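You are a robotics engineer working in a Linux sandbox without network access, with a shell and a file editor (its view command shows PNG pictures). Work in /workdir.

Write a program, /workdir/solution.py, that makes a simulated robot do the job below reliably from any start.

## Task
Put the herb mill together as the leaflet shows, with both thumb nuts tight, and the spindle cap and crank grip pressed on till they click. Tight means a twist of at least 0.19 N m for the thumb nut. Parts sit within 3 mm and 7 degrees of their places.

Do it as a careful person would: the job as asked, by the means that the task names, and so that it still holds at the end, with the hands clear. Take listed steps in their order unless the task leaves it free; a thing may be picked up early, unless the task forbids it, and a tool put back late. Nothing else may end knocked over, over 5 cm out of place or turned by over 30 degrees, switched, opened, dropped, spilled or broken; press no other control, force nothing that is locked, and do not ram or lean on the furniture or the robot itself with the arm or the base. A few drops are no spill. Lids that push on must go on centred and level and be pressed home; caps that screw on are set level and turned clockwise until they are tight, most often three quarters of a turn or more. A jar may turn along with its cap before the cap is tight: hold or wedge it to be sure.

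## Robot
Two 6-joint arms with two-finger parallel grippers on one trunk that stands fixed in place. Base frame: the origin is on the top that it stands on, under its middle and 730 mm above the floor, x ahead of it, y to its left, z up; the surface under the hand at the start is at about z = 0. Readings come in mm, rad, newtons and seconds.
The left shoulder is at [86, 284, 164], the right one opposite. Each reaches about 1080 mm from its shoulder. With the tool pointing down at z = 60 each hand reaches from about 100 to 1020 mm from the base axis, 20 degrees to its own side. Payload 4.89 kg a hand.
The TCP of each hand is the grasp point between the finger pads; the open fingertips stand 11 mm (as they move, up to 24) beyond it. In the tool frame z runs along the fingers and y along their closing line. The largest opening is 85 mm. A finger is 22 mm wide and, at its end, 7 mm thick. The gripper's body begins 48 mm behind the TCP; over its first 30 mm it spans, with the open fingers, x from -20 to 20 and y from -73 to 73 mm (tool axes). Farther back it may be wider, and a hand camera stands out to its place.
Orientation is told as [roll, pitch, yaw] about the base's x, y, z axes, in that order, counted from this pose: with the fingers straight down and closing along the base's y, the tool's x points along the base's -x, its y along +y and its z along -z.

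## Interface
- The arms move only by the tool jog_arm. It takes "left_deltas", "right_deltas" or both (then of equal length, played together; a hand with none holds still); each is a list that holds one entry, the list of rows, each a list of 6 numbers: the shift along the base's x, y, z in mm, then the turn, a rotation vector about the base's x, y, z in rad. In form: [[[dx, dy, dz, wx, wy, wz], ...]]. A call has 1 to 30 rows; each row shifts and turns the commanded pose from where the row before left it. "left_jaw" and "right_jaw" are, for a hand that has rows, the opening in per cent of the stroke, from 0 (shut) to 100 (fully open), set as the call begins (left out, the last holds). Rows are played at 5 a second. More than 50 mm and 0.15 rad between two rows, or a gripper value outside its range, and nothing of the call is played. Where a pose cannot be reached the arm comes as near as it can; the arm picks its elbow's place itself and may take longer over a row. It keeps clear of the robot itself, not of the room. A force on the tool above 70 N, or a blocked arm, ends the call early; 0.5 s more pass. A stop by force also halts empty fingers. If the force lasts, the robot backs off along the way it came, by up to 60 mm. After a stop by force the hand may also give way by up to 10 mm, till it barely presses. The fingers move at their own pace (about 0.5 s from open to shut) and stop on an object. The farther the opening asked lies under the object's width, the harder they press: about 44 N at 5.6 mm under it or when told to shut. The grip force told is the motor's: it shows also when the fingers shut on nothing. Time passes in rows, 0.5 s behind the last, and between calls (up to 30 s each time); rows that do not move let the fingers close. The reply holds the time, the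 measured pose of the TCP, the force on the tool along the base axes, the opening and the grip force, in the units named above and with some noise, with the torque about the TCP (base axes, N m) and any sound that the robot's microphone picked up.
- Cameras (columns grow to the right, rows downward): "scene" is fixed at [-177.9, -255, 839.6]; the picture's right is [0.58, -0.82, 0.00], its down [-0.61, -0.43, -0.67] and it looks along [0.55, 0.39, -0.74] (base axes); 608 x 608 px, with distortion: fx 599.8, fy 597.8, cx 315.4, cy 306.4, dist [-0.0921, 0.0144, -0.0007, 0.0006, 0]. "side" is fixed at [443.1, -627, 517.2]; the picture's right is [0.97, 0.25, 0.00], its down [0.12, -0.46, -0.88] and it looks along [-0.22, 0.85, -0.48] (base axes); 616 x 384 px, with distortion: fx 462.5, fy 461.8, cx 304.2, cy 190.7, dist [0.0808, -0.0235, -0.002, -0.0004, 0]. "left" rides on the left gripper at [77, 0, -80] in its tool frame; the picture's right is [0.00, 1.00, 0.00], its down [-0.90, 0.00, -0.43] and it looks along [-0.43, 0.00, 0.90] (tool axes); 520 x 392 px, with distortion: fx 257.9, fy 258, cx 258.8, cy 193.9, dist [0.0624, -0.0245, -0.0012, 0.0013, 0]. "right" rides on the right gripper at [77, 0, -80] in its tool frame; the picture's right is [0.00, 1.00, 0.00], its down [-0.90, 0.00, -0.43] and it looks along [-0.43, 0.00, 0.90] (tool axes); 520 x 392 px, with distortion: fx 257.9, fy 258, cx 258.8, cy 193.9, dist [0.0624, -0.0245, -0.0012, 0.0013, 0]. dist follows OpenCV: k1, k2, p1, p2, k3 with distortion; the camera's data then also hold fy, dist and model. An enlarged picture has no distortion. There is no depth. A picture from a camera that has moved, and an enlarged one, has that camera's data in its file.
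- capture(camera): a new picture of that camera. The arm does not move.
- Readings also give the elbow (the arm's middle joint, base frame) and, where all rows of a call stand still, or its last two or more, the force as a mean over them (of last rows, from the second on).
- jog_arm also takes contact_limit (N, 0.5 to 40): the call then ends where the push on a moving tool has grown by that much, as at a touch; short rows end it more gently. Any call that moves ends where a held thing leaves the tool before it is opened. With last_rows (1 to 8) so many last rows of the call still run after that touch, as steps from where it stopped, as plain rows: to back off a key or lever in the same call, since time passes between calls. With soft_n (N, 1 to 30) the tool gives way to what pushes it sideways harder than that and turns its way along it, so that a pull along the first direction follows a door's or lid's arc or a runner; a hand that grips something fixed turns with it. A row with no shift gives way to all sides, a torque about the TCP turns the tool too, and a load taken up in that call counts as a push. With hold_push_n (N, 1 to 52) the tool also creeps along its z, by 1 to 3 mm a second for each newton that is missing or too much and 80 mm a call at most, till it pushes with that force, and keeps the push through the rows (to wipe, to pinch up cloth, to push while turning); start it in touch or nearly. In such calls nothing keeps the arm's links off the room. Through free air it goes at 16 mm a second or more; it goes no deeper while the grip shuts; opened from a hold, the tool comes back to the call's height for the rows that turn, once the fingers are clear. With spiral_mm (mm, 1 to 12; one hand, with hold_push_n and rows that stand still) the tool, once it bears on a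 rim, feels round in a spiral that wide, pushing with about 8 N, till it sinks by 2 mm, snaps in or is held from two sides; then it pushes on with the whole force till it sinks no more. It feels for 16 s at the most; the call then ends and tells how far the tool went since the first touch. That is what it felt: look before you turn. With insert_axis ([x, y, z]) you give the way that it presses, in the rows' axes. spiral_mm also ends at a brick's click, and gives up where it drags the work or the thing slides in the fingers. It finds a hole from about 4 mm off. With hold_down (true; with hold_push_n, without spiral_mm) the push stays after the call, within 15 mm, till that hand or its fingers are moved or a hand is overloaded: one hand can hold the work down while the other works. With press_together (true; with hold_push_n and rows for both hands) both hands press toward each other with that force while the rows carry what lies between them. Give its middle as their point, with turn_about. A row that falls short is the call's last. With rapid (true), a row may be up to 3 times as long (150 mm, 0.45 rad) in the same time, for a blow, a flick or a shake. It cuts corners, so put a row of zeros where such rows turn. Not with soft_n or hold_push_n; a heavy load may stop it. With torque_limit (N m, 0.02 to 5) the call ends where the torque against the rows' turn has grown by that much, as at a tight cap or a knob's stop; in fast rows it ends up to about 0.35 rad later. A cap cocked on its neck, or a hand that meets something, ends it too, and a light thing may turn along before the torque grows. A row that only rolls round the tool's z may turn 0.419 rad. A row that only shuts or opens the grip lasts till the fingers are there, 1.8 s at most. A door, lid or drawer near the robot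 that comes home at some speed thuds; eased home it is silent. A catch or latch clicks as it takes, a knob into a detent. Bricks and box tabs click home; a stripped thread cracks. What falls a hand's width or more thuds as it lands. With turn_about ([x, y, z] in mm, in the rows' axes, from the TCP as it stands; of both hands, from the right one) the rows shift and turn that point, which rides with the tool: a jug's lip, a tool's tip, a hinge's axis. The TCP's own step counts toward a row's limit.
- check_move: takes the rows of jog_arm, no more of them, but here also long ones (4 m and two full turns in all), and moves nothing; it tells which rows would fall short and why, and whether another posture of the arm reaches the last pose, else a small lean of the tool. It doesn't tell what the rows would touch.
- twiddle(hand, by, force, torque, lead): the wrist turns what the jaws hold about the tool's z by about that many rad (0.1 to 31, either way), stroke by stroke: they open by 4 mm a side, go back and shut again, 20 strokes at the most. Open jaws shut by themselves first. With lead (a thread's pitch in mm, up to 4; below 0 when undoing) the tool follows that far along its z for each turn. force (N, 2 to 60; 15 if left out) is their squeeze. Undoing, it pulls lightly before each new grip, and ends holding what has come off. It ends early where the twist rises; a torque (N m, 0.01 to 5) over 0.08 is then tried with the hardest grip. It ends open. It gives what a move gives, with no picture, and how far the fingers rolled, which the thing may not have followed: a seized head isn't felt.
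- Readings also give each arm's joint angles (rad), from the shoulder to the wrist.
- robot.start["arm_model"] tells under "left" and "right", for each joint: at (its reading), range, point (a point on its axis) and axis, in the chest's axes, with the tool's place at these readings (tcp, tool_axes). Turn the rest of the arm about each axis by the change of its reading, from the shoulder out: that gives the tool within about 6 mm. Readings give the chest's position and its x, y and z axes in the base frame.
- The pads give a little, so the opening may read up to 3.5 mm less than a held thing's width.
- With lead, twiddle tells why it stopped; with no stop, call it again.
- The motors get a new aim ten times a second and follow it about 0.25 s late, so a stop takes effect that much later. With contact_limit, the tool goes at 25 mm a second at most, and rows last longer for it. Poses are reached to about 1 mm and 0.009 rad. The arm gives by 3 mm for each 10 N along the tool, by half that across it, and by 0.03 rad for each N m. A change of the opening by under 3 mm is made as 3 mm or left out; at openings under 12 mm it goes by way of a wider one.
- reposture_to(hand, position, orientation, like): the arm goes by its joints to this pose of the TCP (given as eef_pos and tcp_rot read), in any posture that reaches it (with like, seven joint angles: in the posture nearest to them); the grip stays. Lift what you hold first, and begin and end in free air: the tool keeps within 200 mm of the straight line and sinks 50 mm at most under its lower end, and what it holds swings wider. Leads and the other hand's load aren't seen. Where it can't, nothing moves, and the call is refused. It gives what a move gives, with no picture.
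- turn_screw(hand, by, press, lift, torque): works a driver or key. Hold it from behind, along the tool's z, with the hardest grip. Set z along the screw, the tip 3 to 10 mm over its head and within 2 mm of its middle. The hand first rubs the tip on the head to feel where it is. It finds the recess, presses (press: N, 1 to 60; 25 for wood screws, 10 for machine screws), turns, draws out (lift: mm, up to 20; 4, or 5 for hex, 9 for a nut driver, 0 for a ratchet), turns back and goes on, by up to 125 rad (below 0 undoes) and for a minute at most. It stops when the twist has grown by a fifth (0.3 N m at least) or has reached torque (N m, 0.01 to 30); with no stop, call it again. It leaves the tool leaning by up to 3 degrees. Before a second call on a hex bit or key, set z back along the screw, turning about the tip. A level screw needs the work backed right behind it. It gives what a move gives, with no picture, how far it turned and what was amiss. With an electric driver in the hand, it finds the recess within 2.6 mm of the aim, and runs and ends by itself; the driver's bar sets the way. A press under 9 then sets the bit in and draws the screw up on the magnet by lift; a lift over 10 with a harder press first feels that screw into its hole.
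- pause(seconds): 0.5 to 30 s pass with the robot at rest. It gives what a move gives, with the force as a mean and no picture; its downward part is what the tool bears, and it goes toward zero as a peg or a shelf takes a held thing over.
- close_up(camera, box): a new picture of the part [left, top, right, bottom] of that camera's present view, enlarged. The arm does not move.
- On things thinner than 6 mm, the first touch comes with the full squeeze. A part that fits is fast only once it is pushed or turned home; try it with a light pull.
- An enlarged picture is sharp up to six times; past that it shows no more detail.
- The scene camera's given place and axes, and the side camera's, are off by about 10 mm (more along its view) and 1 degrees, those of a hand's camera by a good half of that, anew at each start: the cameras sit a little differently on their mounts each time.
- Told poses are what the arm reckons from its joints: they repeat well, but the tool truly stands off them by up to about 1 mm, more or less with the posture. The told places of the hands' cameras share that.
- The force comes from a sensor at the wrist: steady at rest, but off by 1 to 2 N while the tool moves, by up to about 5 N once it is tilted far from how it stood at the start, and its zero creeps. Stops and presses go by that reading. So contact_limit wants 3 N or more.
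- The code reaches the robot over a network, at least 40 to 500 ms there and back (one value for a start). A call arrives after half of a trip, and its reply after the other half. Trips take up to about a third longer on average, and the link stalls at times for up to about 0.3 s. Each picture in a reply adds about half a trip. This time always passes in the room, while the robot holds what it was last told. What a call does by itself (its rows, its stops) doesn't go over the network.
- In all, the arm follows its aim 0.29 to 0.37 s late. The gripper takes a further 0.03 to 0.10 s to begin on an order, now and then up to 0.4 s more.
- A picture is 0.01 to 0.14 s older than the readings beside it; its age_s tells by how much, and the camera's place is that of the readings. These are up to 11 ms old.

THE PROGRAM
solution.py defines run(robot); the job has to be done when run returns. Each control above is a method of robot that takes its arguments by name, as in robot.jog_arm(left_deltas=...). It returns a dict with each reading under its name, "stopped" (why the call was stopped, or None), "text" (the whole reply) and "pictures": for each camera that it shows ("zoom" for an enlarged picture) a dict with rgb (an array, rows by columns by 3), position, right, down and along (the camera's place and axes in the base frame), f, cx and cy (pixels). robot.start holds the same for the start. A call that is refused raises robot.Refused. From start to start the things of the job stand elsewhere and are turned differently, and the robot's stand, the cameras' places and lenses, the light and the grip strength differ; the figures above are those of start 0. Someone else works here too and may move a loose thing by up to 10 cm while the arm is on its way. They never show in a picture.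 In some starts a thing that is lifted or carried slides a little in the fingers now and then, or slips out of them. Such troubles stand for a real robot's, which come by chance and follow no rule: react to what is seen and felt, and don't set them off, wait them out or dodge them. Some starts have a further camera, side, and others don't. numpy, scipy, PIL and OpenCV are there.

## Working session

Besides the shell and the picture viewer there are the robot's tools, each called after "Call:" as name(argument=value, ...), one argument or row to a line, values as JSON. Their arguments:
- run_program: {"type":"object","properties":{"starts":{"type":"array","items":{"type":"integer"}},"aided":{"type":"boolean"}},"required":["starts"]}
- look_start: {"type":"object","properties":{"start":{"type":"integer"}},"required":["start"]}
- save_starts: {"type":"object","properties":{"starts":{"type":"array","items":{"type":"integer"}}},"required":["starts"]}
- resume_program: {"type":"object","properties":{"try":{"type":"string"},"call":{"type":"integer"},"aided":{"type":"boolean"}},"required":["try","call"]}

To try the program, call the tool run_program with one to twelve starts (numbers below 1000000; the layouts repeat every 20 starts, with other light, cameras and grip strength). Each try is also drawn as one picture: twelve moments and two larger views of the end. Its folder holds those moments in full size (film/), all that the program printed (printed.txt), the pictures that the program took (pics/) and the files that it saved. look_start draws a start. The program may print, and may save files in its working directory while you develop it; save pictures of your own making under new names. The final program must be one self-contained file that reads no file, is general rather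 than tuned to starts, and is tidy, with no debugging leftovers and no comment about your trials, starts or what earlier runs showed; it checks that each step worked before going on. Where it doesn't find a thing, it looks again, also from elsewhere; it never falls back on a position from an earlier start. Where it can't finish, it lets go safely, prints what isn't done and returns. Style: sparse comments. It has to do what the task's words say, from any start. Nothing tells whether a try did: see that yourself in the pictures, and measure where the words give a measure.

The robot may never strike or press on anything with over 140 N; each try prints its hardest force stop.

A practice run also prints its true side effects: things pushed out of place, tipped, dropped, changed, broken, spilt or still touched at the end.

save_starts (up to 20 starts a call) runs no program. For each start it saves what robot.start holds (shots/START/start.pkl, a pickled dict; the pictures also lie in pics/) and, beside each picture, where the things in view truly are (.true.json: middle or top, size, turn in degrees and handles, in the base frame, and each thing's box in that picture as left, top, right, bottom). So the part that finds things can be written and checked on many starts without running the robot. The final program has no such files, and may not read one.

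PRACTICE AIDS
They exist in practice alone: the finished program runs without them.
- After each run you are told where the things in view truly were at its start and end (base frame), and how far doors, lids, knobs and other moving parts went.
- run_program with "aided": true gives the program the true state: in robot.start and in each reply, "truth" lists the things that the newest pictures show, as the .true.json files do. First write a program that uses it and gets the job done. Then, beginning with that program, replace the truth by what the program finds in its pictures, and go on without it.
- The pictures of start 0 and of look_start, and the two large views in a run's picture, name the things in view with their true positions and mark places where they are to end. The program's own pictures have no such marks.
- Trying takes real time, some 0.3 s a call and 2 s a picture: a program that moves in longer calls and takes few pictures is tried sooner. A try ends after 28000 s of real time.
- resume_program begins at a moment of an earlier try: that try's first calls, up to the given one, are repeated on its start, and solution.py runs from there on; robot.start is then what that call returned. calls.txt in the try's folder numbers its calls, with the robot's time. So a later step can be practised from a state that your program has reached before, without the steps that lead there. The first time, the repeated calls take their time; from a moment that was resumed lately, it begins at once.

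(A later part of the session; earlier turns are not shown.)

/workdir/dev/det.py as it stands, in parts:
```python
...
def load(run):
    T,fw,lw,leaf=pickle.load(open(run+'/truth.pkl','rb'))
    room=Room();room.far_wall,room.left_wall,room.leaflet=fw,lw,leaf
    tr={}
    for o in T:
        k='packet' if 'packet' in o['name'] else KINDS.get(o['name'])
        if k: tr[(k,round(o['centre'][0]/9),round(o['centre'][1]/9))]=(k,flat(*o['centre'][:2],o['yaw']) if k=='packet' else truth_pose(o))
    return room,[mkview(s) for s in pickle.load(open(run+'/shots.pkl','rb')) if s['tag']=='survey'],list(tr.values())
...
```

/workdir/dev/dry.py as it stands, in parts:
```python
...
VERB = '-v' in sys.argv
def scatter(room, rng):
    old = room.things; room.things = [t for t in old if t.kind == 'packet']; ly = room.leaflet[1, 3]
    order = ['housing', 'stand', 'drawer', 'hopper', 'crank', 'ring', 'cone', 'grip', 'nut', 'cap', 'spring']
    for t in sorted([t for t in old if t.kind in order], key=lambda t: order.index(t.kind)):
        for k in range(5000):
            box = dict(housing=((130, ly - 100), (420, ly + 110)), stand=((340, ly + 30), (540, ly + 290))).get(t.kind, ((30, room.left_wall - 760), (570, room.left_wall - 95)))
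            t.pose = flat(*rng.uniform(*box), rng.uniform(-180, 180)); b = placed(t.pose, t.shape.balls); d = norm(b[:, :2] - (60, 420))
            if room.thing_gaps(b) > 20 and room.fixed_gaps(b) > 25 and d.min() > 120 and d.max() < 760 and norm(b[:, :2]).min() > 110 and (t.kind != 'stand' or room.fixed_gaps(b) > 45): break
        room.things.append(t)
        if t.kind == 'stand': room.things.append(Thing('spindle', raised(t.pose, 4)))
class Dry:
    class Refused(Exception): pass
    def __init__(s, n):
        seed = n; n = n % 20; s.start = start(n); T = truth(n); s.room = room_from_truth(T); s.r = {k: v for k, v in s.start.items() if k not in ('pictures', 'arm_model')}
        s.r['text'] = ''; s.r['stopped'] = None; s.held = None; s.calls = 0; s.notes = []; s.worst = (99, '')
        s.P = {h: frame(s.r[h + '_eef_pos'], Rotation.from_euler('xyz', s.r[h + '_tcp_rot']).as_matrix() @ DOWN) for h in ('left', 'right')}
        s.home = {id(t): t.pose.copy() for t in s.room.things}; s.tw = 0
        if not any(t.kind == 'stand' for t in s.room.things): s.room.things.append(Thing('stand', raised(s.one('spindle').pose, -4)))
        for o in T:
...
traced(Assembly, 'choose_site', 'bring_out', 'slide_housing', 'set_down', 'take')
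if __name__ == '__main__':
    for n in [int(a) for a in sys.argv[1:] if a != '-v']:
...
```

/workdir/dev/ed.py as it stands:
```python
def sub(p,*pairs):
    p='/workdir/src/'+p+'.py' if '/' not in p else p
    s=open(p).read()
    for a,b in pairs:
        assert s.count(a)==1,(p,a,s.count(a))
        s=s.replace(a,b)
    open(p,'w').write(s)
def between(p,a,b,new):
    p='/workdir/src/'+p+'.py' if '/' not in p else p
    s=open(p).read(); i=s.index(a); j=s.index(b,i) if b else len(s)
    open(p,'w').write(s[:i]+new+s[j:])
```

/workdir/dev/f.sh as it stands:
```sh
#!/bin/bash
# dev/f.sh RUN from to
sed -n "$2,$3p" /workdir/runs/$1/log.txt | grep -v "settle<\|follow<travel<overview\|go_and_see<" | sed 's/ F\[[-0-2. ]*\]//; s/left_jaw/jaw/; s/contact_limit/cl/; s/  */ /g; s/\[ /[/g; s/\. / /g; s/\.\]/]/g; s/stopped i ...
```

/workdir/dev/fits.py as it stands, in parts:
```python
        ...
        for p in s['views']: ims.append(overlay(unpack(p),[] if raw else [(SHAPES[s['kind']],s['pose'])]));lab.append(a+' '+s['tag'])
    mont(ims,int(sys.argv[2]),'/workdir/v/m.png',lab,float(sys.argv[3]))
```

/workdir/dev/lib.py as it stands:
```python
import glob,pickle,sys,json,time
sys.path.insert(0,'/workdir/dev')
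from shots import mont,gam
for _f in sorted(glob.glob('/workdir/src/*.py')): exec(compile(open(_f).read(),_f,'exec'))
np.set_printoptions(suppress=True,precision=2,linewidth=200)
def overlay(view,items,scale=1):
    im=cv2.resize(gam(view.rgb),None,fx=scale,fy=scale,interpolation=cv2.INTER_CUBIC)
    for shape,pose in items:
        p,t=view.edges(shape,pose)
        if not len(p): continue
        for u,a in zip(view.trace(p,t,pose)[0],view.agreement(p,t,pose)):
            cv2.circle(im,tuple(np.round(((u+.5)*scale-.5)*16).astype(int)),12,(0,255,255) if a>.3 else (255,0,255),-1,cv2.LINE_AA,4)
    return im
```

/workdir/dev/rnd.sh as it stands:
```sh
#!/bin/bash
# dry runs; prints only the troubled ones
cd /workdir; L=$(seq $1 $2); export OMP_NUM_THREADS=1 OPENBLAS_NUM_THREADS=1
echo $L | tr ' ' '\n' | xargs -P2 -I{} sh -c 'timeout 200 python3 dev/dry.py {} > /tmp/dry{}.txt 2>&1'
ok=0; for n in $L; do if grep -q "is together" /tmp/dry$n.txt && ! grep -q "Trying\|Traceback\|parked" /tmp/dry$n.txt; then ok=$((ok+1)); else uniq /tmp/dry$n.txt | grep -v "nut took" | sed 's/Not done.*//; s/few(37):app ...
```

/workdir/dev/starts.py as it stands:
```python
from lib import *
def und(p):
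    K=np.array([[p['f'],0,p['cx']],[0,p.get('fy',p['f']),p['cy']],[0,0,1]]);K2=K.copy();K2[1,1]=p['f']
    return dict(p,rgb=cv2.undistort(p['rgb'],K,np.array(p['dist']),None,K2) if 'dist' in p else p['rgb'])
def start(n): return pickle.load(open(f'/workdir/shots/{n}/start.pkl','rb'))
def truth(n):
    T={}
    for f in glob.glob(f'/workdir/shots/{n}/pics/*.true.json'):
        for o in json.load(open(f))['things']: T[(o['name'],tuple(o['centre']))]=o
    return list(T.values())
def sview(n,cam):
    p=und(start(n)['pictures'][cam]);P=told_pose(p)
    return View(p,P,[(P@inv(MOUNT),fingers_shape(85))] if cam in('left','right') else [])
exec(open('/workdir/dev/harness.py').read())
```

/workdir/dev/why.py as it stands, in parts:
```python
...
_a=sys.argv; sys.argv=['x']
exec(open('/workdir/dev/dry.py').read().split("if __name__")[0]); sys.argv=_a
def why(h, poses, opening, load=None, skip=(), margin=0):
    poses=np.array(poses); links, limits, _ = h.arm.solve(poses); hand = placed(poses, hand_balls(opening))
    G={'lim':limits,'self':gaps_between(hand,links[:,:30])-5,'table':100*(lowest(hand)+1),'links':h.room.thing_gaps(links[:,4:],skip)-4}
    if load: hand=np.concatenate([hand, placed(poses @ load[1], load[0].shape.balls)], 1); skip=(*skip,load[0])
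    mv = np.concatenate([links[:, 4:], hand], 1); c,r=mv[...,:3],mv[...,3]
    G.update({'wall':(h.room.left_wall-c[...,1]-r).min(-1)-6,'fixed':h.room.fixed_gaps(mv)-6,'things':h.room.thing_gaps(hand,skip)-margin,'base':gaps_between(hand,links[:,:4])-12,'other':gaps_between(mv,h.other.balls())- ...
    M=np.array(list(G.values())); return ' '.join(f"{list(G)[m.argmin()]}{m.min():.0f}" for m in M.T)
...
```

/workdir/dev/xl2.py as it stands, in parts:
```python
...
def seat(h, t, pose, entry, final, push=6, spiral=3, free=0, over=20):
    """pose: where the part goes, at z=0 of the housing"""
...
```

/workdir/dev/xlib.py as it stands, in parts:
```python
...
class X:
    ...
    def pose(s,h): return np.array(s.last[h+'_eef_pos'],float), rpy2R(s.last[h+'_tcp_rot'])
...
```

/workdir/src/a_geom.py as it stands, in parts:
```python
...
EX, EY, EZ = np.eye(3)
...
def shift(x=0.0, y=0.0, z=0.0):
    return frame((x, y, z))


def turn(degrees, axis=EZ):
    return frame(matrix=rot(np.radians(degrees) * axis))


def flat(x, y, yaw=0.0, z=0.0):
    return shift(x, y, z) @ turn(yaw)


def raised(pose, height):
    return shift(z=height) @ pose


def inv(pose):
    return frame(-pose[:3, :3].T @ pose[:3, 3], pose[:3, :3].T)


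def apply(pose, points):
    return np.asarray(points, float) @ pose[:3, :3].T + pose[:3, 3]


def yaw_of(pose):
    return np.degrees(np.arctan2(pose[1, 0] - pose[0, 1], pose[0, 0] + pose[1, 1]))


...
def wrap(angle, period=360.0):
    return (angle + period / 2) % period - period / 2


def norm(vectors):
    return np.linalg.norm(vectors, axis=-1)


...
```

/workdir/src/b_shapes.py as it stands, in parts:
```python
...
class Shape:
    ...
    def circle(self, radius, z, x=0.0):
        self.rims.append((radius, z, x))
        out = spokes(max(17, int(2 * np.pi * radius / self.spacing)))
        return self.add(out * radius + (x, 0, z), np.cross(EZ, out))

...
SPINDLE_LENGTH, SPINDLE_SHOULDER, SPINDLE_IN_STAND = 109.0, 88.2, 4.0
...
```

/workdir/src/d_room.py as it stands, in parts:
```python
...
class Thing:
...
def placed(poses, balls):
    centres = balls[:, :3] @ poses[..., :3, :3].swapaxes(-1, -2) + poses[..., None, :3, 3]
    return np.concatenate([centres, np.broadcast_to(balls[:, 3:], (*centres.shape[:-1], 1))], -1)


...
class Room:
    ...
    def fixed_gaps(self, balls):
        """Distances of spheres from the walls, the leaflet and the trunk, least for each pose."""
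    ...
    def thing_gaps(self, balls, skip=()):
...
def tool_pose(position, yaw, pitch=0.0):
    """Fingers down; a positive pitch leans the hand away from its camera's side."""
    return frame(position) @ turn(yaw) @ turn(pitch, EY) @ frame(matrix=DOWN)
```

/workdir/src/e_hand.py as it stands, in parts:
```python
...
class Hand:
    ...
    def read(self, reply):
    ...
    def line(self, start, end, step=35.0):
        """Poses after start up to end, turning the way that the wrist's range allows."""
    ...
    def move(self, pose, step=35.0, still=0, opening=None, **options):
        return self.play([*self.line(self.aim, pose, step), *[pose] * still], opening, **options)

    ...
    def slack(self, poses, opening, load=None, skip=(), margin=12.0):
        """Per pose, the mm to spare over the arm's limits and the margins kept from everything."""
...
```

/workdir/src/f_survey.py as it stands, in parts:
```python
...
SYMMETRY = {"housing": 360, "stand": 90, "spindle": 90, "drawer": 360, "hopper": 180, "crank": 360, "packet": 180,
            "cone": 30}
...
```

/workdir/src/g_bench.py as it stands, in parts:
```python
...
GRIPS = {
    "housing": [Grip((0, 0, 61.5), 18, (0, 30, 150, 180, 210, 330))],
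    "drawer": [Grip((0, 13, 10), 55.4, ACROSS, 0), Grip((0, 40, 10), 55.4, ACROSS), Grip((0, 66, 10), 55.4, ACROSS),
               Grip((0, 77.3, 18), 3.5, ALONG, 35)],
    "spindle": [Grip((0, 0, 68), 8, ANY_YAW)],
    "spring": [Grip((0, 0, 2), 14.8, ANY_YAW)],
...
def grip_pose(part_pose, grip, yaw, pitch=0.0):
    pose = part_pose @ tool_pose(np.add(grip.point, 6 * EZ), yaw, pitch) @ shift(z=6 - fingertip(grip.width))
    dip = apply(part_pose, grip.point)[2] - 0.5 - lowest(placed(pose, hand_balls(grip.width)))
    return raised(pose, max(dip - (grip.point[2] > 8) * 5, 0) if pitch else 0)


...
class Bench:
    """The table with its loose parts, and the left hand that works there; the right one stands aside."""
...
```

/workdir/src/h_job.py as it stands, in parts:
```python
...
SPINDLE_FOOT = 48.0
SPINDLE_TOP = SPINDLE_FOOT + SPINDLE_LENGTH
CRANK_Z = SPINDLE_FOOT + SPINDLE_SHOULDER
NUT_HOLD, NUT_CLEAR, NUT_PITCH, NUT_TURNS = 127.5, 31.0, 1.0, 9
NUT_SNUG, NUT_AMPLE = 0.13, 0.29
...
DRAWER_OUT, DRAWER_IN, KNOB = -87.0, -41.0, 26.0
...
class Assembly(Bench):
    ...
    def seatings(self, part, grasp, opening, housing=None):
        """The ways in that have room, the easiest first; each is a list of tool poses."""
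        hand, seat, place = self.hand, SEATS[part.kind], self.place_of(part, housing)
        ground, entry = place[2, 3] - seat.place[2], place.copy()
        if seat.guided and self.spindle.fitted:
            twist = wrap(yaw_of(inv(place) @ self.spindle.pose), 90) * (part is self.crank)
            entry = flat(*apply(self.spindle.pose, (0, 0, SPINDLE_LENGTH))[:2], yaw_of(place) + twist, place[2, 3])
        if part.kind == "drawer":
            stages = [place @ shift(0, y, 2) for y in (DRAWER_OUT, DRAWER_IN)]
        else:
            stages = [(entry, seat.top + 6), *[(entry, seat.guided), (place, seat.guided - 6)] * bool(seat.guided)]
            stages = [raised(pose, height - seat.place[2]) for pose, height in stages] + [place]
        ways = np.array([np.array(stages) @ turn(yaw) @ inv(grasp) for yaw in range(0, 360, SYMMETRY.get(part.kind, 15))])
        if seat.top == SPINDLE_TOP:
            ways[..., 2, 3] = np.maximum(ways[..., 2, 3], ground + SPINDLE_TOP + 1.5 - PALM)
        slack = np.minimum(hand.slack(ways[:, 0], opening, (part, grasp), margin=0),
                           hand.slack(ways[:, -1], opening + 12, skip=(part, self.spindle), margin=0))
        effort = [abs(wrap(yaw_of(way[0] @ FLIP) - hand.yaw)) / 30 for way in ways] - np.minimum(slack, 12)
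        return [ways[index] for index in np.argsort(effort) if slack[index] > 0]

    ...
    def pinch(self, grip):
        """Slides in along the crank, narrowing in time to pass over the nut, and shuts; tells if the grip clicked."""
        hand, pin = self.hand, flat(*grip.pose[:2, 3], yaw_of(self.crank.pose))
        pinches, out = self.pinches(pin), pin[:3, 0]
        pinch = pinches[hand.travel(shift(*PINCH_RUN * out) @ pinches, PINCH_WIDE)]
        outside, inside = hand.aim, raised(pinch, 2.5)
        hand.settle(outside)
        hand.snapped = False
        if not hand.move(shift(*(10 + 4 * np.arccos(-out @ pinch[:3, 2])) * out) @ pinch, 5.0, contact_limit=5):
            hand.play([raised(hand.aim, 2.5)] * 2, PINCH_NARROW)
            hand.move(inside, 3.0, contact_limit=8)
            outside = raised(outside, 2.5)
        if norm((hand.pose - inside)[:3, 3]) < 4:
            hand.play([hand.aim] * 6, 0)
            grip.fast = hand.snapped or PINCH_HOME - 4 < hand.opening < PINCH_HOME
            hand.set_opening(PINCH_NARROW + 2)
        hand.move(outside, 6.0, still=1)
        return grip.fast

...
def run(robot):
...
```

```bash
cd /workdir && n=$(grep -n "== slip_on crank" runs/031_start21/log.txt | head -1 | cut -d: -f1); dev/f.sh 031_start21 $((n-5)) $((n+34)) 170 | grep -v "TRUTH \(drawer\|spring\|ring\|cone\|nut\|hopper\)"; for r in runs/03[01]_*; do grep "is_seated<fit spindle\|measure_mill<is_seated spindle" $r/log.txt | tail -2 | sed 's/.*yaw//' | tr '\n' ' '; grep "measure_mill<is_seated housing" $r/log.txt | tail -1 | sed 's/.*yaw//'; done
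```

```text
 fit132 measure_mill<is_seated housing q0.83 d[-0 -0.1 0 0 0 -0.1] at [408.8 93 0 ] yaw -152.7
 fit133 measure_mill<is_seated spindle q0.87 d[-0 0 -0 -0.1 -0.2 0.1] at [408.9 93 48 ] yaw -147.4
 fit134 is_seated<fit nut q0.66 d[-0.5 0.3 -0 0.5 0.4 -0 ] at [464.5 121.4 93.8] yaw -152.7
 fit135 is_seated<fit nut q0.66 d[-0.6 0.4 -29.1 0.8 0.7 0 ] at [464.6 121.3 93.7] yaw -152.7
 -> True
== slip_on crank
#606 t982 follow<travel<go_and_see l [248.3 69.6 109.5] [0 -0 41] w84.8 g0 jaw=100 
 fit136 inspect<see crank q0.07 d[2 5.1 0 0 0 -2.7] at [189.9 -13.3 0 ] yaw 97.9
#611 t989 overview<find<fetch l [190.4 -48.5 195.5] [0 25 -90] w84.8 g0 
 candidates crank 0.82@246,-31 0.56@263,37 0.41@66,22 0.22@258,-77
#617 t1000 follow<travel<go_and_see l [214 68.9 108.2] [0 0 121] w84.8 g0 jaw=100 
#618 t1001 follow<travel<go_and_see l [214 68.9 108.3] [0 0 121] w84.8 g0 jaw=100 
 fit138 inspect<see crank q0.89 d[-0.3 0.2 0 0 0 -0.1] at [245.4 -31.2 0 ] yaw 75.6
#622 t1005 follow<take<lift l [246.2 -30.3 54 ] [0 0 76] w38.0 g0 jaw=44.1 
 fit139 take<lift crank q0.85 d[0 0.4 0 0 0 0 ] at [245.1 -31 0 ] yaw 75.6
#624 t1007 take<lift<fetch l [246.3 -30.9 25.7] [0 0 76] w38.0 g0 cl=7 
#628 t1012 set_opening<take<lift l [246.2 -30.9 25.8] [-0 0 76] w22.1 g33 jaw=0 
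#629 t1013 rise<lift<fetch l [246 -30.6 66.1] [-0 0 76] w22.1 g33 
 TRUTH crank [254.0, 2.0, 50.0] yaw 76.0 tilt 0 z [40.0, 59.0]
 fit140 check_hold<lift crank q0.85 d[0.8 0.1 0 -0 -0 0.7] at [246.4 -30.2 40.6] yaw 76.4
 fit141 check_hold<lift crank q0.81 d[0.2 0.1 10.8 -0 0.4 0.7] at [246.3 -30.8 41.4] yaw 76.3
#632 t1021 follow<travel<approach l [405 88 199] [-0 0 -140] w22.1 g33 
 TRUTH crank [379.0, 66.0, 183.0] yaw -139.0 tilt 0 z [173.0, 192.0]
#633 t1022 follow<travel<approach l [411 92.2 187.9] [-0 0 -148] w22.1 g33 
 TRUTH crank [383.0, 74.0, 172.0] yaw -147.0 tilt 0 z [162.0, 181.0]
 fit142 check_hold<approach crank q0.78 d[-0.1 0 -0.1 -0 -0 -0.1] at [410.7 91.8 162.1] yaw -147.3
 fit143 check_hold<approach crank q0.77 d[0.1 0 9.7 -0 -0.2 -0.1] at [410.5 91.7 161.9] yaw -147.3
 fit144 approach<slip_on housing q0.86 d[-0.4 0.1 0 0 0 -0.2] at [409.2 93.1 0 ] yaw -152.9
#639 t1030 lower<slip_on<fit l [410.2 92.8 161.4] [-0 0 -153] w22.1 g33 cl=4 
 TRUTH crank [380.0, 77.0, 145.0] yaw -153.0 tilt 0 z [136.0, 155.0]
#640 t1031 set_opening<let_go<slip_on l [410.2 92.6 160.6] [-0 0 -153] w33.6 g0 jaw=40.1 
 82.5  82.3  82.1
 34.9  34.0  34.2
 -98.7  -102.4  -106.2
 174.6  174.9  158.8
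 -88.9  -89.9  -90.4
 -97.1  -97.0  -97.4
 -88.2  -87.9  -87.4
 -16.7  -16.9  -19.0
 -74.3  -74.7  -74.1
 34.1  33.0  34.0
 -92.0  -92.3  -92.4
 -36.6  -36.2  -36.4
 -147.4  -148.6  -152.7
 34.3  34.0  34.5
 157.2  157.3  157.1
 -175.5  -176.1  -175.2
 157.5  157.5  158.2
 -89.1  -89.4  -89.7
```

```bash
cd /workdir && python3 - <<'EOF'
import sys; sys.path.insert(0,'/workdir/dev')
from ed import *
between('h_job','        ground, entry = place[2, 3]','        if seat.top == SPINDLE_TOP:','''        ground, entry, twist = place[2, 3] - seat.place[2], place, 0.0
        if seat.guided and self.spindle.fitted:
            twist = wrap(yaw_of(inv(place) @ self.spindle.pose), 90) * (part is self.crank)
            entry = flat(*apply(self.spindle.pose, (0, 0, SPINDLE_LENGTH))[:2], yaw_of(place) + twist, place[2, 3])
        if part.kind == "drawer":
            stages = [place @ shift(0, y, 2) for y in (DRAWER_OUT, DRAWER_IN)]
        else:
            stages = [(entry, seat.top + 6)]
            if seat.guided:
                stages += [(entry, seat.guided), (place @ turn(-np.sign(twist) * CRANK_PLAY), seat.guided - 6)]
            stages = [raised(pose, height - seat.place[2]) for pose, height in stages] + [place]
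        ways = np.array([np.array(stages) @ turn(yaw) @ inv(grasp)
                         for yaw in range(0, 360, SYMMETRY.get(part.kind, 15))])
''')
sub('h_job',('CRANK_Z = SPINDLE_FOOT + SPINDLE_SHOULDER\n','CRANK_Z, CRANK_PLAY = SPINDLE_FOOT + SPINDLE_SHOULDER, 4.0\n'))
EOF
cat dev/why.py; time dev/rnd.sh 20 55
```

```text
import sys
_a=sys.argv; sys.argv=['x']
exec(open('/workdir/dev/dry.py').read().split("if __name__")[0]); sys.argv=_a
def why(h, poses, opening, load=None, skip=(), margin=0):
    poses=np.array(poses); links, limits, _ = h.arm.solve(poses); hand = placed(poses, hand_balls(opening))
    G={'lim':limits,'self':gaps_between(hand,links[:,:30])-5,'table':100*(lowest(hand)+1),'links':h.room.thing_gaps(links[:,4:],skip)-4}
    if load: hand=np.concatenate([hand, placed(poses @ load[1], load[0].shape.balls)], 1); skip=(*skip,load[0])
    mv = np.concatenate([links[:, 4:], hand], 1); c,r=mv[...,:3],mv[...,3]
    G.update({'wall':(h.room.left_wall-c[...,1]-r).min(-1)-6,'fixed':h.room.fixed_gaps(mv)-6,'things':h.room.thing_gaps(hand,skip)-margin,'base':gaps_between(hand,links[:,:4])-12,'other':gaps_between(mv,h.other.balls())-15})
    M=np.array(list(G.values())); return ' '.join(f"{list(G)[m.argmin()]}{m.min():.0f}" for m in M.T)
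_travel=Hand.travel
def travel(h,poses,opening=None):
    try: return _travel(h,poses,opening)
    except Failed:
        w=h.opening if opening is None else opening
        print('TRAVEL',callers(2,5),len(poses),'from',h.aim[:3,3],round(h.yaw),why(h,[raised(h.aim,d) for d in (0,20,50,100)],w,h.carried,margin=12))
        if len(poses): print('  to',poses[0][:3,3],why(h,poses[:10],w,h.carried),'|',why(h,[raised(poses[0],d) for d in (0,10,25,55)],w,h.carried,margin=12))
        raise SystemExit
Hand.travel=travel
for n in sys.argv[1:]:
    R=Dry(int(n)); print('---',n)
    try: run(R)
    except SystemExit: pass
--- 22 Trying again: there is no way to grip the drawer Stopped while making room: there is no way to grip the drawer.     clock 184 calls 89 cpu 21 site[-5. 60.  0.] out:hopper>410,-100 out:crank>410,80 site[-5. 60.  0.] site[-5. 60.  0.] site[-5. 60.  0.] site[-5. 60.  0.] site[-5. 60.  0.] site[-5. 60.  0.] site[-5. 60.  0.] 

--- 23 Trying again: there is no way to grip the ring Stopped while making room: there is no way to grip the ring.     clock 154 calls 79 cpu 36 site[-202.  -27.    0.] out:hopper>200,-130 site[-202.  -27.    0.] site[-202.  -27.    0.] site[-202.  -27.    0.] site[-202.  -27.    0.] site[-202.  -27.    0.] site[-202.  -27.    0.] site[-202.  -27.    0.] 

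--- 24 The herb mill is together. The left hand could not be parked: the left hand has no free way    clock 587 calls 262 cpu 22 out:ring>290,80 out:crank>410,290 out:nut>260,-10 out:spring>410,230 out:grip>200,-70 PINCH lean90 head-80 

/workdir/src/h_job.py:418: RuntimeWarning: invalid value encountered in arccos   if not hand.move(shift(*(10 + 4 * np.arccos(-out @ pinch[:3, 2])) * out) @ pinch, 5.0, contact_limit=5): 
numpy/linalg/_linalg.py:2431: RuntimeWarning: invalid value encountered in det   r = _umath_linalg.

--- 34 Trying again: there is no way to grip the housing Stopped while making room: there is no way to grip the housing.     clock 237 calls 120 cpu 49 site[138. 138.   0.] out:hopper>410,260 out:drawer>410,50 out:nut>200,-130 out:cone>320,350 out:cap>290,-100 site[138. 138.   0.] site[138. 138.   0.] site[138. 138.   0.] site[138. 138.   0.] site[138. 138.   0.] site[138. 138.

--- 43 Trying again: there is no way to grip the nut Stopped while making room: there is no way to grip the nut.     clock 242 calls 119 cpu 20 out:hopper>200,320 out:hopper>200,320 out:hopper>200,320 out:ring>200,-100 out:hopper>230,230 


--- 47 Trying again: there is no way to grip the drawer Stopped while making room: there is no way to grip the drawer.     clock 196 calls 99 cpu 16 out:hopper>260,-10 out:ring>440,50 out:crank>410,320 

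--- 53 Trying again: there is no way to grip the drawer Stopped while making room: there is no way to grip the drawer.     clock 187 calls 79 cpu 39 site[189.  18.   0.] out:hopper>320,140 site[189.  18.   0.] site[189.  18.   0.] site[189.  18.   0.] site[189.  18.   0.] site[189.  18.   0.] site[189.  18.   0.] site[189.  18.   0.] 

clean 27; nopinch 2
real	9m22.607s
user	18m1.312s
sys	0m13.690s
```

```bash
cd /workdir && python3 - <<'EOF'
import sys; sys.path.insert(0,'/workdir/dev')
from ed import *
sub('h_job',('''        if not hand.move(shift(*(10 + 4 * np.arccos(-out @ pinch[:3, 2])) * out) @ pinch, 5.0, contact_limit=5):
''','''        heading = wrap(yaw_of(inv(pin) @ pinch @ turn(90, EY)) , 360)
        if not hand.move(shift(*(10 + 0.07 * abs(heading)) * out) @ pinch, 5.0, contact_limit=5):
'''))
sub('h_job',('''        heading = wrap(yaw_of(inv(pin) @ pinch @ turn(90, EY)) , 360)
        if not hand.move(shift(*(10 + 0.07 * abs(heading)) * out) @ pinch, 5.0, contact_limit=5):
''','''        aslant = np.arccos(np.clip(-out @ pinch[:3, 2], -1, 1))
        if not hand.move(shift(*(10 + 4 * aslant) * out) @ pinch, 5.0, contact_limit=5):
'''))
EOF
cat > dev/plot.py <<'EOF'
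import sys
_a=sys.argv; sys.argv=['x']
exec(open('/workdir/dev/dry.py').read().split("if __name__")[0]); sys.argv=_a
COL=dict(housing=(0,0,200),drawer=(0,120,255),stand=(120,120,120),hopper=(0,160,0),crank=(0,0,0),ring=(200,100,0),cone=(200,0,200),grip=(0,200,200),nut=(0,180,255),cap=(100,0,255),spring=(255,0,0),spindle=(120,120,120),packet=(200,200,200))
def draw(im,room,S,dots=False):
    P=lambda x,y:(int((700-y)*S),int((760-x)*S))
    for t in room.things:
        if dots: cv2.circle(im,P(*t.pose[:2,3]),4,COL[t.kind],-1)
        else:
            for b in placed(t.pose,t.shape.balls): cv2.circle(im,P(*b[:2]),max(1,int(b[3]*S)),COL[t.kind],-1)
    cv2.line(im,P(0,room.left_wall),P(760,room.left_wall),(0,0,0),1)
    a,b=apply(room.leaflet,[(0,-210,0),(0,210,0)]); cv2.line(im,P(*a[:2]),P(*b[:2]),(0,0,0),1)
    cv2.circle(im,P(60,420),int(66*S),(0,0,0),1); cv2.circle(im,P(0,0),int(52*S),(0,0,0),1)
if __name__=='__main__':
    ims=[]
    for a in sys.argv[1:]:
        S=.45; im=np.full((int(800*S),int(1030*S),3),255,np.uint8)
        for n in (range(20) if a=='all' else [int(a)]): draw(im,Dry(n).room,S,a=='all')
        cv2.putText(im,a,(5,20),0,.6,(0,0,0)); ims.append(im)
    while len(ims)%3: ims.append(ims[0]*0)
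    cv2.imwrite('/workdir/v/m.png',np.vstack([np.hstack(ims[i:i+3]) for i in range(0,len(ims),3)]))
EOF
python3 dev/plot.py all 22 23 34 43 47 53 3 13
```

```text
(no output)
```

View /workdir/v/m.png

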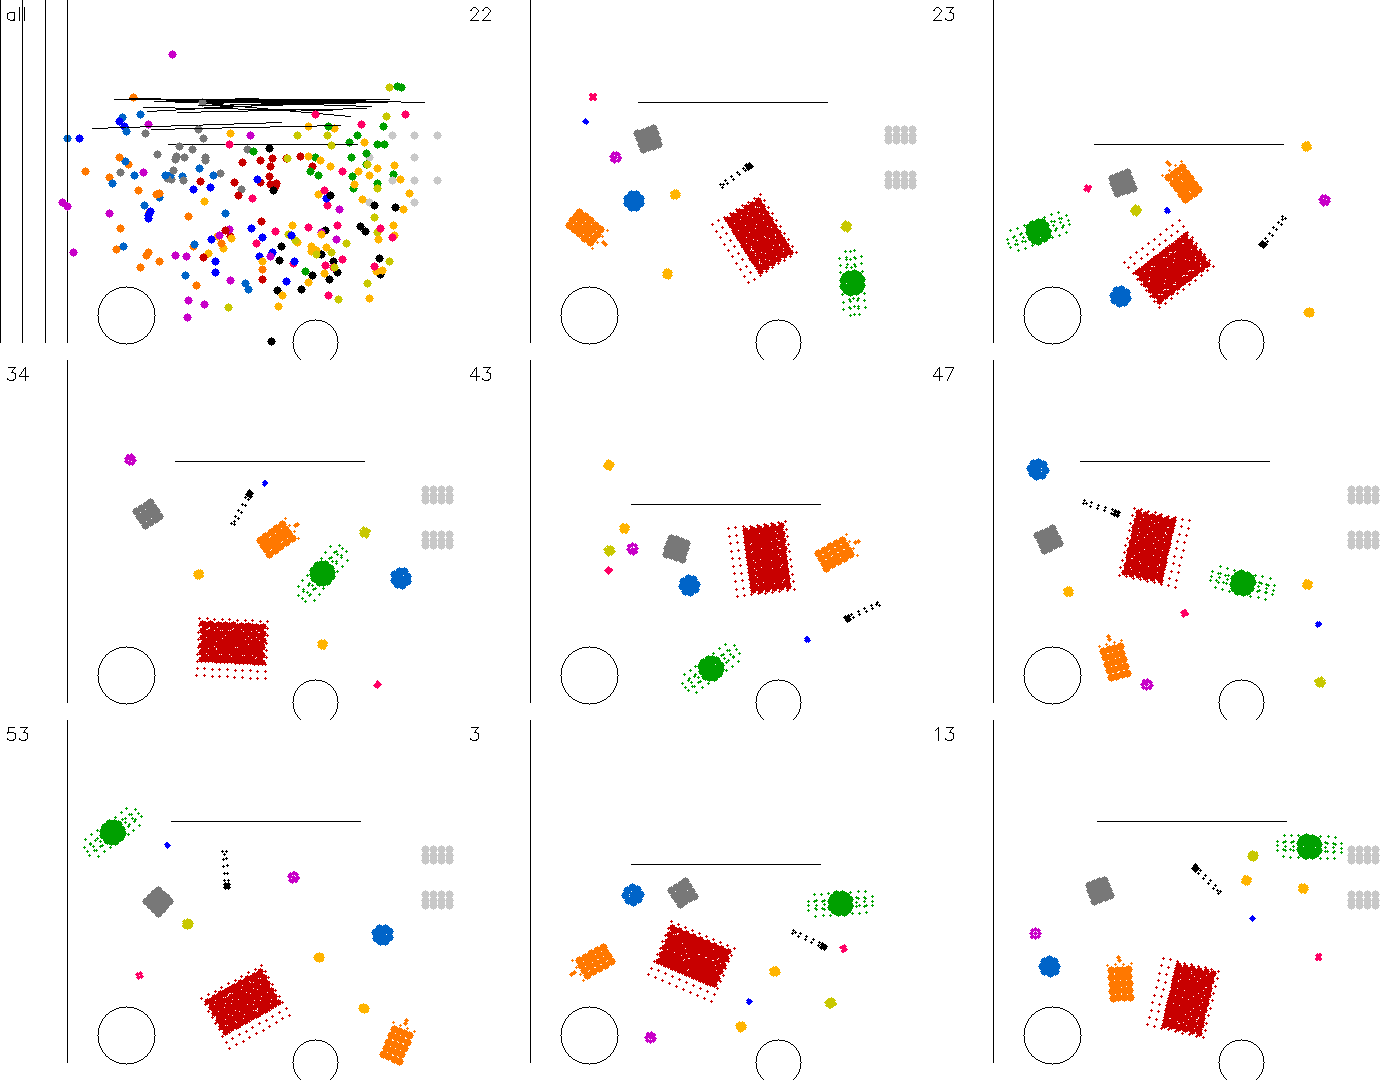

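```bash
cd /workdir && cat > /tmp/t.py <<'EOF'
import sys
_a=sys.argv; sys.argv=['x']
exec(open('/workdir/dev/dry.py').read().split("if __name__")[0]); sys.argv=_a
D={};G=[]
for n in range(20):
    R=Dry(n); r=R.room
    for t in r.things:
        if t.kind in('packet','spindle'): continue
        b=placed(t.pose,t.shape.balls); o=[u for u in r.things if u is t or u.kind=='spindle']
        D.setdefault(t.kind,[]).append((*t.pose[:2,3],r.left_wall,r.thing_gaps(b,o),r.fixed_gaps(b),(norm(b[:,:2]-(60,420))-b[:,3]).min(),(r.left_wall-b[:,1]-b[:,3]).min(),norm(t.pose[:2,3]-(60,420)),norm(t.pose[:2,3]),r.leaflet[1,3],r.leaflet[0,3]))
np.set_printoptions(precision=0)
for k,v in D.items():
    v=np.array(v); print(k,len(v),'x',np.percentile(v[:,0],[0,50,100]),'y-wall',np.percentile(v[:,1]-v[:,2],[0,50,100]),'gap',np.sort(v[:,3])[:3],'fixed',np.sort(v[:,4])[:3],'base',np.sort(v[:,5])[:3],'wall',np.sort(v[:,6])[:3],'r',np.sort(v[:,7])[[0,-1]],np.sort(v[:,8])[:2])
pickle.dump(D,open('/workdir/dev/kinds.pkl','wb'))
EOF
python3 /tmp/t.py
```

```text
housing 20 x [139. 354. 411.] y-wall [-543. -450. -363.] gap [15. 23. 25.] fixed [22. 24. 24.] base [149. 185. 204.] wall [259. 323. 337.] r [213. 529.] [181. 294.]
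drawer 20 x [126. 265. 544.] y-wall [-433. -191.  -90.] gap [29. 31. 33.] fixed [55. 62. 81.] base [ 86. 112. 117.] wall [55. 78. 85.] r [111. 484.] [198. 292.]
spring 20 x [134. 264. 489.] y-wall [-597. -330. -116.] gap [25. 29. 31.] fixed [ 89. 109. 111.] base [212. 214. 219.] wall [109. 120. 120.] r [220. 515.] [148. 184.]
cone 20 x [ 54. 240. 640.] y-wall [-605. -280.  -88.] gap [26. 32. 38.] fixed [58. 71. 73.] base [122. 127. 157.] wall [73. 78. 84.] r [137. 589.] [214. 231.]
ring 20 x [117. 368. 505.] y-wall [-446. -220. -123.] gap [28. 32. 34.] fixed [25. 30. 31.] base [127. 135. 194.] wall [ 98. 100. 104.] r [152. 446.] [188. 202.]
hopper 20 x [156. 414. 567.] y-wall [-743. -674. -514.] gap [ 9. 11. 15.] fixed [24. 25. 27.] base [351. 397. 453.] wall [440. 506. 528.] r [410. 795.] [157. 352.]
crank 20 x [  2. 191. 431.] y-wall [-728. -597. -449.] gap [24. 25. 27.] fixed [34. 34. 58.] base [278. 282. 318.] wall [395. 438. 467.] r [329. 644.] [ 97. 120.]
nut 40 x [ 78. 248. 480.] y-wall [-759. -615. -305.] gap [17. 23. 26.] fixed [29. 44. 44.] base [216. 251. 256.] wall [293. 335. 351.] r [228. 685.] [113. 126.]
cap 20 x [103. 254. 506.] y-wall [-750. -588. -421.] gap [24. 26. 31.] fixed [27. 28. 32.] base [321. 372. 374.] wall [412. 451. 454.] r [331. 764.] [108. 171.]
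grip 20 x [ 76. 240. 566.] y-wall [-759. -632. -491.] gap [21. 23. 25.] fixed [20. 43. 56.] base [216. 390. 399.] wall [478. 494. 495.] r [229. 774.] [108. 172.]
stand 20 x [340. 410. 533.] y-wall [-401. -290. -236.] gap [17. 25. 30.] fixed [28. 31. 36.] base [283. 283. 283.] wall [204. 211. 220.] r [316. 502.] [377. 430.]
```

```bash
cd /workdir && python3 - <<'EOF'
import sys; sys.path.insert(0,'/workdir/dev')
from ed import *
between('/workdir/dev/dry.py','def scatter','class Dry','''def scatter(room, rng):
    D = pickle.load(open('/workdir/dev/kinds.pkl', 'rb'))
    old = room.things; room.things = [t for t in old if t.kind == 'packet']
    order = ['housing', 'stand', 'drawer', 'hopper', 'crank', 'ring', 'cone', 'grip', 'nut', 'cap', 'spring']
    for t in sorted([t for t in old if t.kind in order], key=lambda t: order.index(t.kind)):
        for k in range(5000):
            x, y, wall = D[t.kind][rng.integers(len(D[t.kind]))][:3]
            t.pose = flat(*rng.normal((x, y - wall + room.left_wall), 35), rng.uniform(-180, 180)); b = placed(t.pose, t.shape.balls); d = norm(b[:, :2] - (60, 420)) - b[:, 3]
            if (room.thing_gaps(b) > (10 if t.kind == 'hopper' else 22) and room.fixed_gaps(b) > (55 if t.kind in ('drawer', 'cone', 'spring') else 23) and d.min() > dict(housing=145, drawer=85).get(t.kind, 120) and norm(t.pose[:2, 3] - (60, 420)) < 800
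                and (room.left_wall - b[:, 1] - b[:, 3]).min() > 55 and norm(t.pose[:2, 3]) > (175 if t.kind == 'housing' else 95) and norm(b[:, :2] - (60, -420)).min() > 120): break
        room.things.append(t)
        if t.kind == 'stand': room.things.append(Thing('spindle', raised(t.pose, 4)))
''')
EOF
sed -i 's/timeout 200/timeout 300/' dev/rnd.sh; (time dev/rnd.sh 100 159) > /tmp/rnd.txt 2>&1 &
sleep 575; cat /tmp/rnd.txt
```

```text
(no output)
```

```bash
cd /workdir && for f in $(grep -l "left the tool" runs/0*/log.txt); do echo $f; grep -A3 "left the tool" $f | grep "TRUTH\|left the" | cut -c1-130; done; sleep 200; cat /tmp/rnd.txt
```

```text
runs/018_start6/log.txt
#84 t122 rise<lift<bring_out l [235.8 213.1  66.1] [-0. -0.  4.] w0.0 g21 F[ 0. -0. -1.]  stopped in row 4 (left hand): the held t
      TRUTH cone [236.0, 216.0, 10.0] yaw 173.0 tilt 0 z [0.0, 20.0]
runs/019_start6/log.txt
#221 t285 follow<travel<approach l [304.3 -18.2 129.1] [ -0.  -0. -46.] w0.0 g22 F[-0. -0.  0.]  stopped in row 4 (left hand): the
      TRUTH ring [290.0, -76.0, 15.0] yaw 78.0 tilt 0 z [0.0, 30.0]
runs/020_start6/log.txt
#513 t862 settle<screw_on<fit l [359.6 239.  144.9] [-0.  0. 56.] w0.0 g21 F[1. 0. 0.]  stopped in row 2 (left hand): the held thi
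runs/029_start20/log.txt
#326 t488 rise<lift<fetch l [459.  -95.7  77.8] [   0.    0. -162.] w20.1 g3 F[-0. -0.  0.]   stopped in row 4 (left hand): the he
runs/030_start23/log.txt
#282 t529 rise<lift<fetch l [ 468.2 -128.8   64.9] [ 0.  0. 90.] w0.0 g23 F[ 0.  0. -0.]   stopped in row 4 (left hand): the held 
      TRUTH cone [476.0, -129.0, 10.0] yaw -105.0 tilt 0 z [0.0, 20.0]
```

```bash
sleep 120; cat /tmp/rnd.txt; ls -t /tmp/dry*.txt | head -3
```

```text
--- 101 Trying again: the left hand has no free way Trying again: the left hand has no free way Trying again: the left hand has no free way Trying again: the left hand has no free way Trying again: the left hand has no free way Trying again: the left hand has no free way Stopped while fitting the nut: the left hand has no free way.  The left hand could not be parked: the left h

--- 103 Trying again: there is no way to grip the drawer Stopped while making room: there is no way to grip the drawer.     clock 170 calls 89 cpu 17 site[ 64. -29.   0.] out:ring>290,-100 out:crank>260,-40 site[ 64. -29.   0.] site[ 64. -29.   0.] site[ 64. -29.   0.] site[ 64. -29.   0.] site[ 64. -29.   0.] site[ 64. -29.   0.] site[ 64. -29.   0.] 

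--- 107 Trying again: there is no way to grip the drawer Stopped while making room: there is no way to grip the drawer.     clock 148 calls 79 cpu 22 site[  -2. -109.    0.] out:ring>320,320 site[  -2. -109.    0.] site[  -2. -109.    0.] site[  -2. -109.    0.] site[  -2. -109.    0.] site[  -2. -109.    0.] site[  -2. -109.    0.] site[  -2. -109.    0.] 

--- 110 Trying again: there is no way to grip the drawer Stopped while making room: there is no way to grip the drawer.     clock 147 calls 79 cpu 14 out:ring>290,320 

--- 112 Trying again: there is no way to grip the drawer Stopped while making room: there is no way to grip the drawer.     clock 171 calls 89 cpu 29 site[-89.  70.   0.] out:hopper>440,-130 out:ring>200,-130 site[-89.  70.   0.] site[-89.  70.   0.] site[-89.  70.   0.] site[-89.  70.   0.] site[-89.  70.   0.] site[-89.  70.   0.] site[-89.  70.   0.] 

--- 113 Trying again: the left hand has no free way Stopped while fitting the nut: the left hand has no free way.     clock 440 calls 209 cpu 163 out:drawer>200,-10 out:cone>290,260 out:cap>200,-130 out:spring>470,350 

--- 130 Trying again: there is no way to grip the drawer Stopped while making room: there is no way to grip the drawer.     clock 173 calls 80 cpu 15 out:hopper>290,230 

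--- 143 Trying again: there is no way to grip the grip Stopped while making room: there is no way to grip the grip.     clock 760 calls 368 cpu 96 site[-92. -78.   0.] out:hopper>350,-130 out:ring>200,-100 out:crank>290,290 out:drawer>200,380 out:drawer>200,380 out:drawer>200,380 out:cone>380,140 out:spring>380,200 site[-92. -78.   0.] out:drawer>200,380 out:drawer>200,380 out:

--- 151 Trying again: the left hand has no free way Stopped while fitting the drawer: the left hand has no free way.     clock 222 calls 90 cpu 9 out:drawer>260,200 out:nut>380,200 out:nut>230,-100 

--- 157 Trying again: there is no way to grip the ring Stopped while making room: there is no way to grip the ring.     clock 138 calls 69 cpu 9  

clean 50; nopinch 5

real	13m14.934s
user	25m38.218s
sys	0m23.749s
/tmp/dry159.txt
/tmp/dry158.txt
/tmp/dry157.txt
```

```bash
cd /workdir && python3 dev/plot.py 103 107 110 112 130 157 143 101 151; export OMP_NUM_THREADS=1; (timeout 200 python3 dev/why.py 101 151 2>&1 | grep -v "nut took" | cut -c1-330) & (timeout 200 python3 dev/why.py 113 2>&1 | grep -v "nut took" | cut -c1-330); wait
```

```text
--- 101
TRAVEL go_and_see<is_seated<fit<run<<module> 432 from [256.18  91.6  168.65] 119 things-2 wall-4 wall-12 wall-19
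  to [242.14  80.29 162.29] wall17 wall26 wall34 things23 things26 wall35 wall21 things18 wall16 wall31 | wall17 wall14 wall11 wall5
--- 151
TRAVEL approach<slide_in<fit<run<<module> 1 from [247.   200.    69.91] 180 wall9 wall1 wall-9 wall-19
  to [445.08  13.76  61.91] lim-1 | lim-1 lim-1 lim-1 lim-1
--- 113
TRAVEL approach<screw_on<fit<run<<module> 16 from [ 359.46 -196.06   67.85] 109 things25 things41 things66 lim67
  to [274.2  141.02 137.85] wall4 wall4 wall4 wall4 wall4 wall4 wall4 wall4 wall4 wall4 | things-6 things-2 wall-3 wall-10
```

View /workdir/v/m.png

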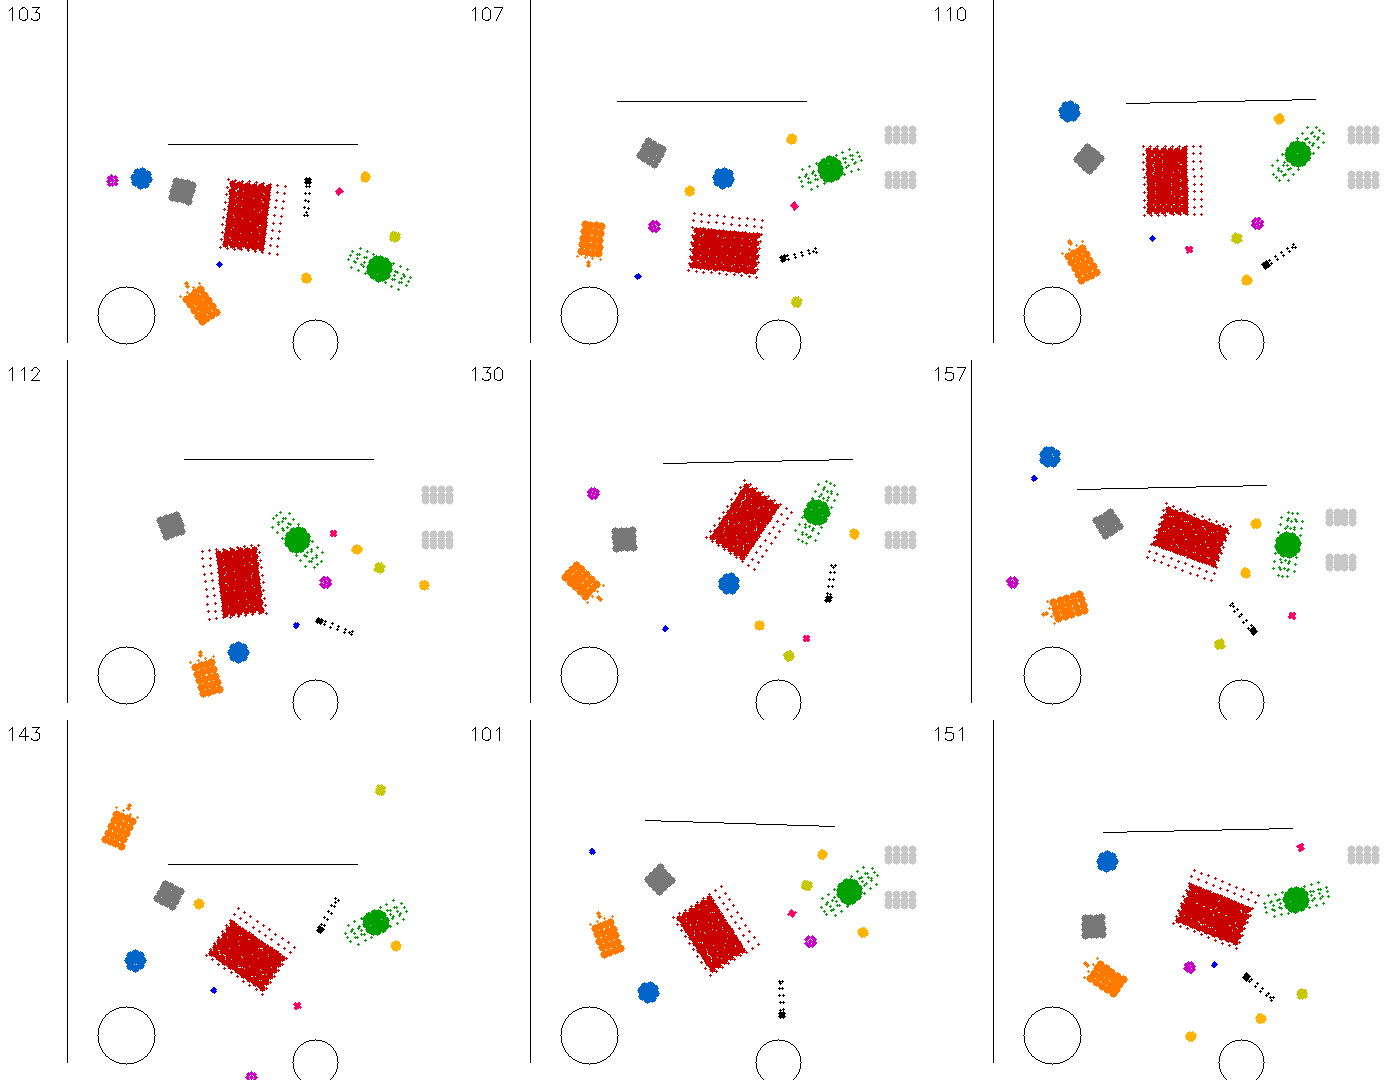

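```bash
cd /workdir && cat > dev/why2.py <<'EOF'
import sys
_a=sys.argv; sys.argv=['x']
exec(open('/workdir/dev/why.py').read().split("_travel=")[0].split('\n',2)[2].replace('sys.argv=_a','')); sys.argv=_a
_take=Bench.take
def take(s,part,picks):
    picks=list(picks)
    try: return _take(s,part,picks)
    except NoWay:
        print('TAKE',part.kind,part.pose[:2,3],round(yaw_of(part.pose)),len(picks),'wall',s.room.left_wall)
        for h in (s.hand,s.idle):
          rows=[]
          for gi,grip in enumerate(GRIPS[part.kind]):
            for yaw in grip.yaws:
              for pitch in (0,15,-15,25,-25,35,-35,45,-45,55,-55,65,-65):
                P=grip_pose(part.pose,grip,yaw,pitch); above=12+part.shape.height-grip.point[2]
                Ps=[raised(P,z) for z in (0,above,max(above,45))]
                rows.append((h.slack(Ps,grip.width+9,skip=(part,),margin=3).min(),gi,yaw,pitch,why(h,Ps,grip.width+9,skip=(part,),margin=3)))
          rows.sort(reverse=True); print(' ',h.side,' | '.join(f'{r[0]:.0f} g{r[1]} y{r[2]} p{r[3]} {r[4]}' for r in rows[:5]))
          o=h.other; o.pose=o.pose if h is s.idle else o.pose; s.hand.pose=tool_pose((480,430,380),0)
        raise SystemExit
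Bench.take=take
for n in sys.argv[1:]:
    R=Dry(int(n)); print('---',n)
    try: run(R)
    except SystemExit: pass
EOF
export OMP_NUM_THREADS=1; (timeout 300 python3 dev/why2.py 103 107 110 157 > /tmp/a.txt 2>&1) & (timeout 300 python3 dev/why2.py 112 130 143 >/tmp/b.txt 2>&1); wait; cat /tmp/a.txt /tmp/b.txt | cut -c1-300
```

```text
--- 103
Trying again: there is no way to grip the drawer
Trying again: there is no way to grip the drawer
Trying again: there is no way to grip the drawer
Trying again: there is no way to grip the drawer
Trying again: there is no way to grip the drawer
Trying again: there is no way to grip the drawer
Trying again: there is no way to grip the drawer
Trying again: there is no way to grip the drawer
Stopped while making room: there is no way to grip the drawer. Not done: making room, fitting the drawer, fitting the spindle, fitting the spring, fitting the cone, fitting the ring, fitting the hopper, fitting the nut, fitting the nut, fitting the crank, fitting the grip, fitting the cap
--- 107
Trying again: there is no way to grip the drawer
Trying again: there is no way to grip the drawer
Trying again: there is no way to grip the drawer
Trying again: there is no way to grip the drawer
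Trying again: there is no way to grip the drawer
Trying again: there is no way to grip the drawer
Trying again: there is no way to grip the drawer
Trying again: there is no way to grip the drawer
Stopped while making room: there is no way to grip the drawer. Not done: making room, fitting the drawer, fitting the spindle, fitting the spring, fitting the cone, fitting the ring, fitting the hopper, fitting the nut, fitting the nut, fitting the crank, fitting the grip, fitting the cap
--- 110
Trying again: there is no way to grip the drawer
Trying again: there is no way to grip the drawer
Trying again: there is no way to grip the drawer
Trying again: there is no way to grip the drawer
Trying again: there is no way to grip the drawer
Trying again: there is no way to grip the drawer
Trying again: there is no way to grip the drawer
Trying again: there is no way to grip the drawer
Stopped while making room: there is no way to grip the drawer. Not done: making room, fitting the drawer, fitting the spindle, fitting the spring, fitting the cone, fitting the ring, fitting the hopper, fitting the nut, fitting the nut, fitting the crank, fitting the grip, fitting the cap
--- 157
Trying again: there is no way to grip the ring
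Trying again: there is no way to grip the ring
Trying again: there is no way to grip the ring
Trying again: there is no way to grip the ring
Trying again: there is no way to grip the ring
Trying again: there is no way to grip the ring
Trying again: there is no way to grip the ring
Trying again: there is no way to grip the ring
Stopped while making room: there is no way to grip the ring. Not done: making room, fitting the drawer, fitting the spindle, fitting the spring, fitting the cone, fitting the ring, fitting the hopper, fitting the nut, fitting the nut, fitting the crank, fitting the grip, fitting the cap
--- 112
Trying again: there is no way to grip the drawer
Trying again: there is no way to grip the drawer
Trying again: there is no way to grip the drawer
Trying again: there is no way to grip the drawer
Trying again: there is no way to grip the drawer
Trying again: there is no way to grip the drawer
Trying again: there is no way to grip the drawer
Trying again: there is no way to grip the drawer
Stopped while making room: there is no way to grip the drawer. Not done: making room, fitting the drawer, fitting the spindle, fitting the spring, fitting the cone, fitting the ring, fitting the hopper, fitting the nut, fitting the nut, fitting the crank, fitting the grip, fitting the cap
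--- 130
Trying again: there is no way to grip the drawer
Trying again: there is no way to grip the drawer
Trying again: there is no way to grip the drawer
Trying again: there is no way to grip the drawer
Trying again: there is no way to grip the drawer
Trying again: there is no way to grip the drawer
Trying again: there is no way to grip the drawer
Trying again: there is no way to grip the drawer
Stopped while making room: there is no way to grip the drawer. Not done: making room, fitting the drawer, fitting the spindle, fitting the spring, fitting the cone, fitting the ring, fitting the hopper, fitting the nut, fitting the nut, fitting the crank, fitting the grip, fitting the cap
--- 143
Trying again: there is no way to grip the grip
Trying again: there is no way to grip the grip
Trying again: there is no way to grip the grip
Trying again: there is no way to grip the grip
Trying again: there is no way to grip the grip
Trying again: there is no way to grip the grip
Trying again: there is no way to grip the grip
Trying again: there is no way to grip the grip
Stopped while making room: there is no way to grip the grip. Not done: making room, fitting the drawer, fitting the spindle, fitting the spring, fitting the cone, fitting the ring, fitting the hopper, fitting the nut, fitting the nut, fitting the crank, fitting the grip, fitting the cap
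```

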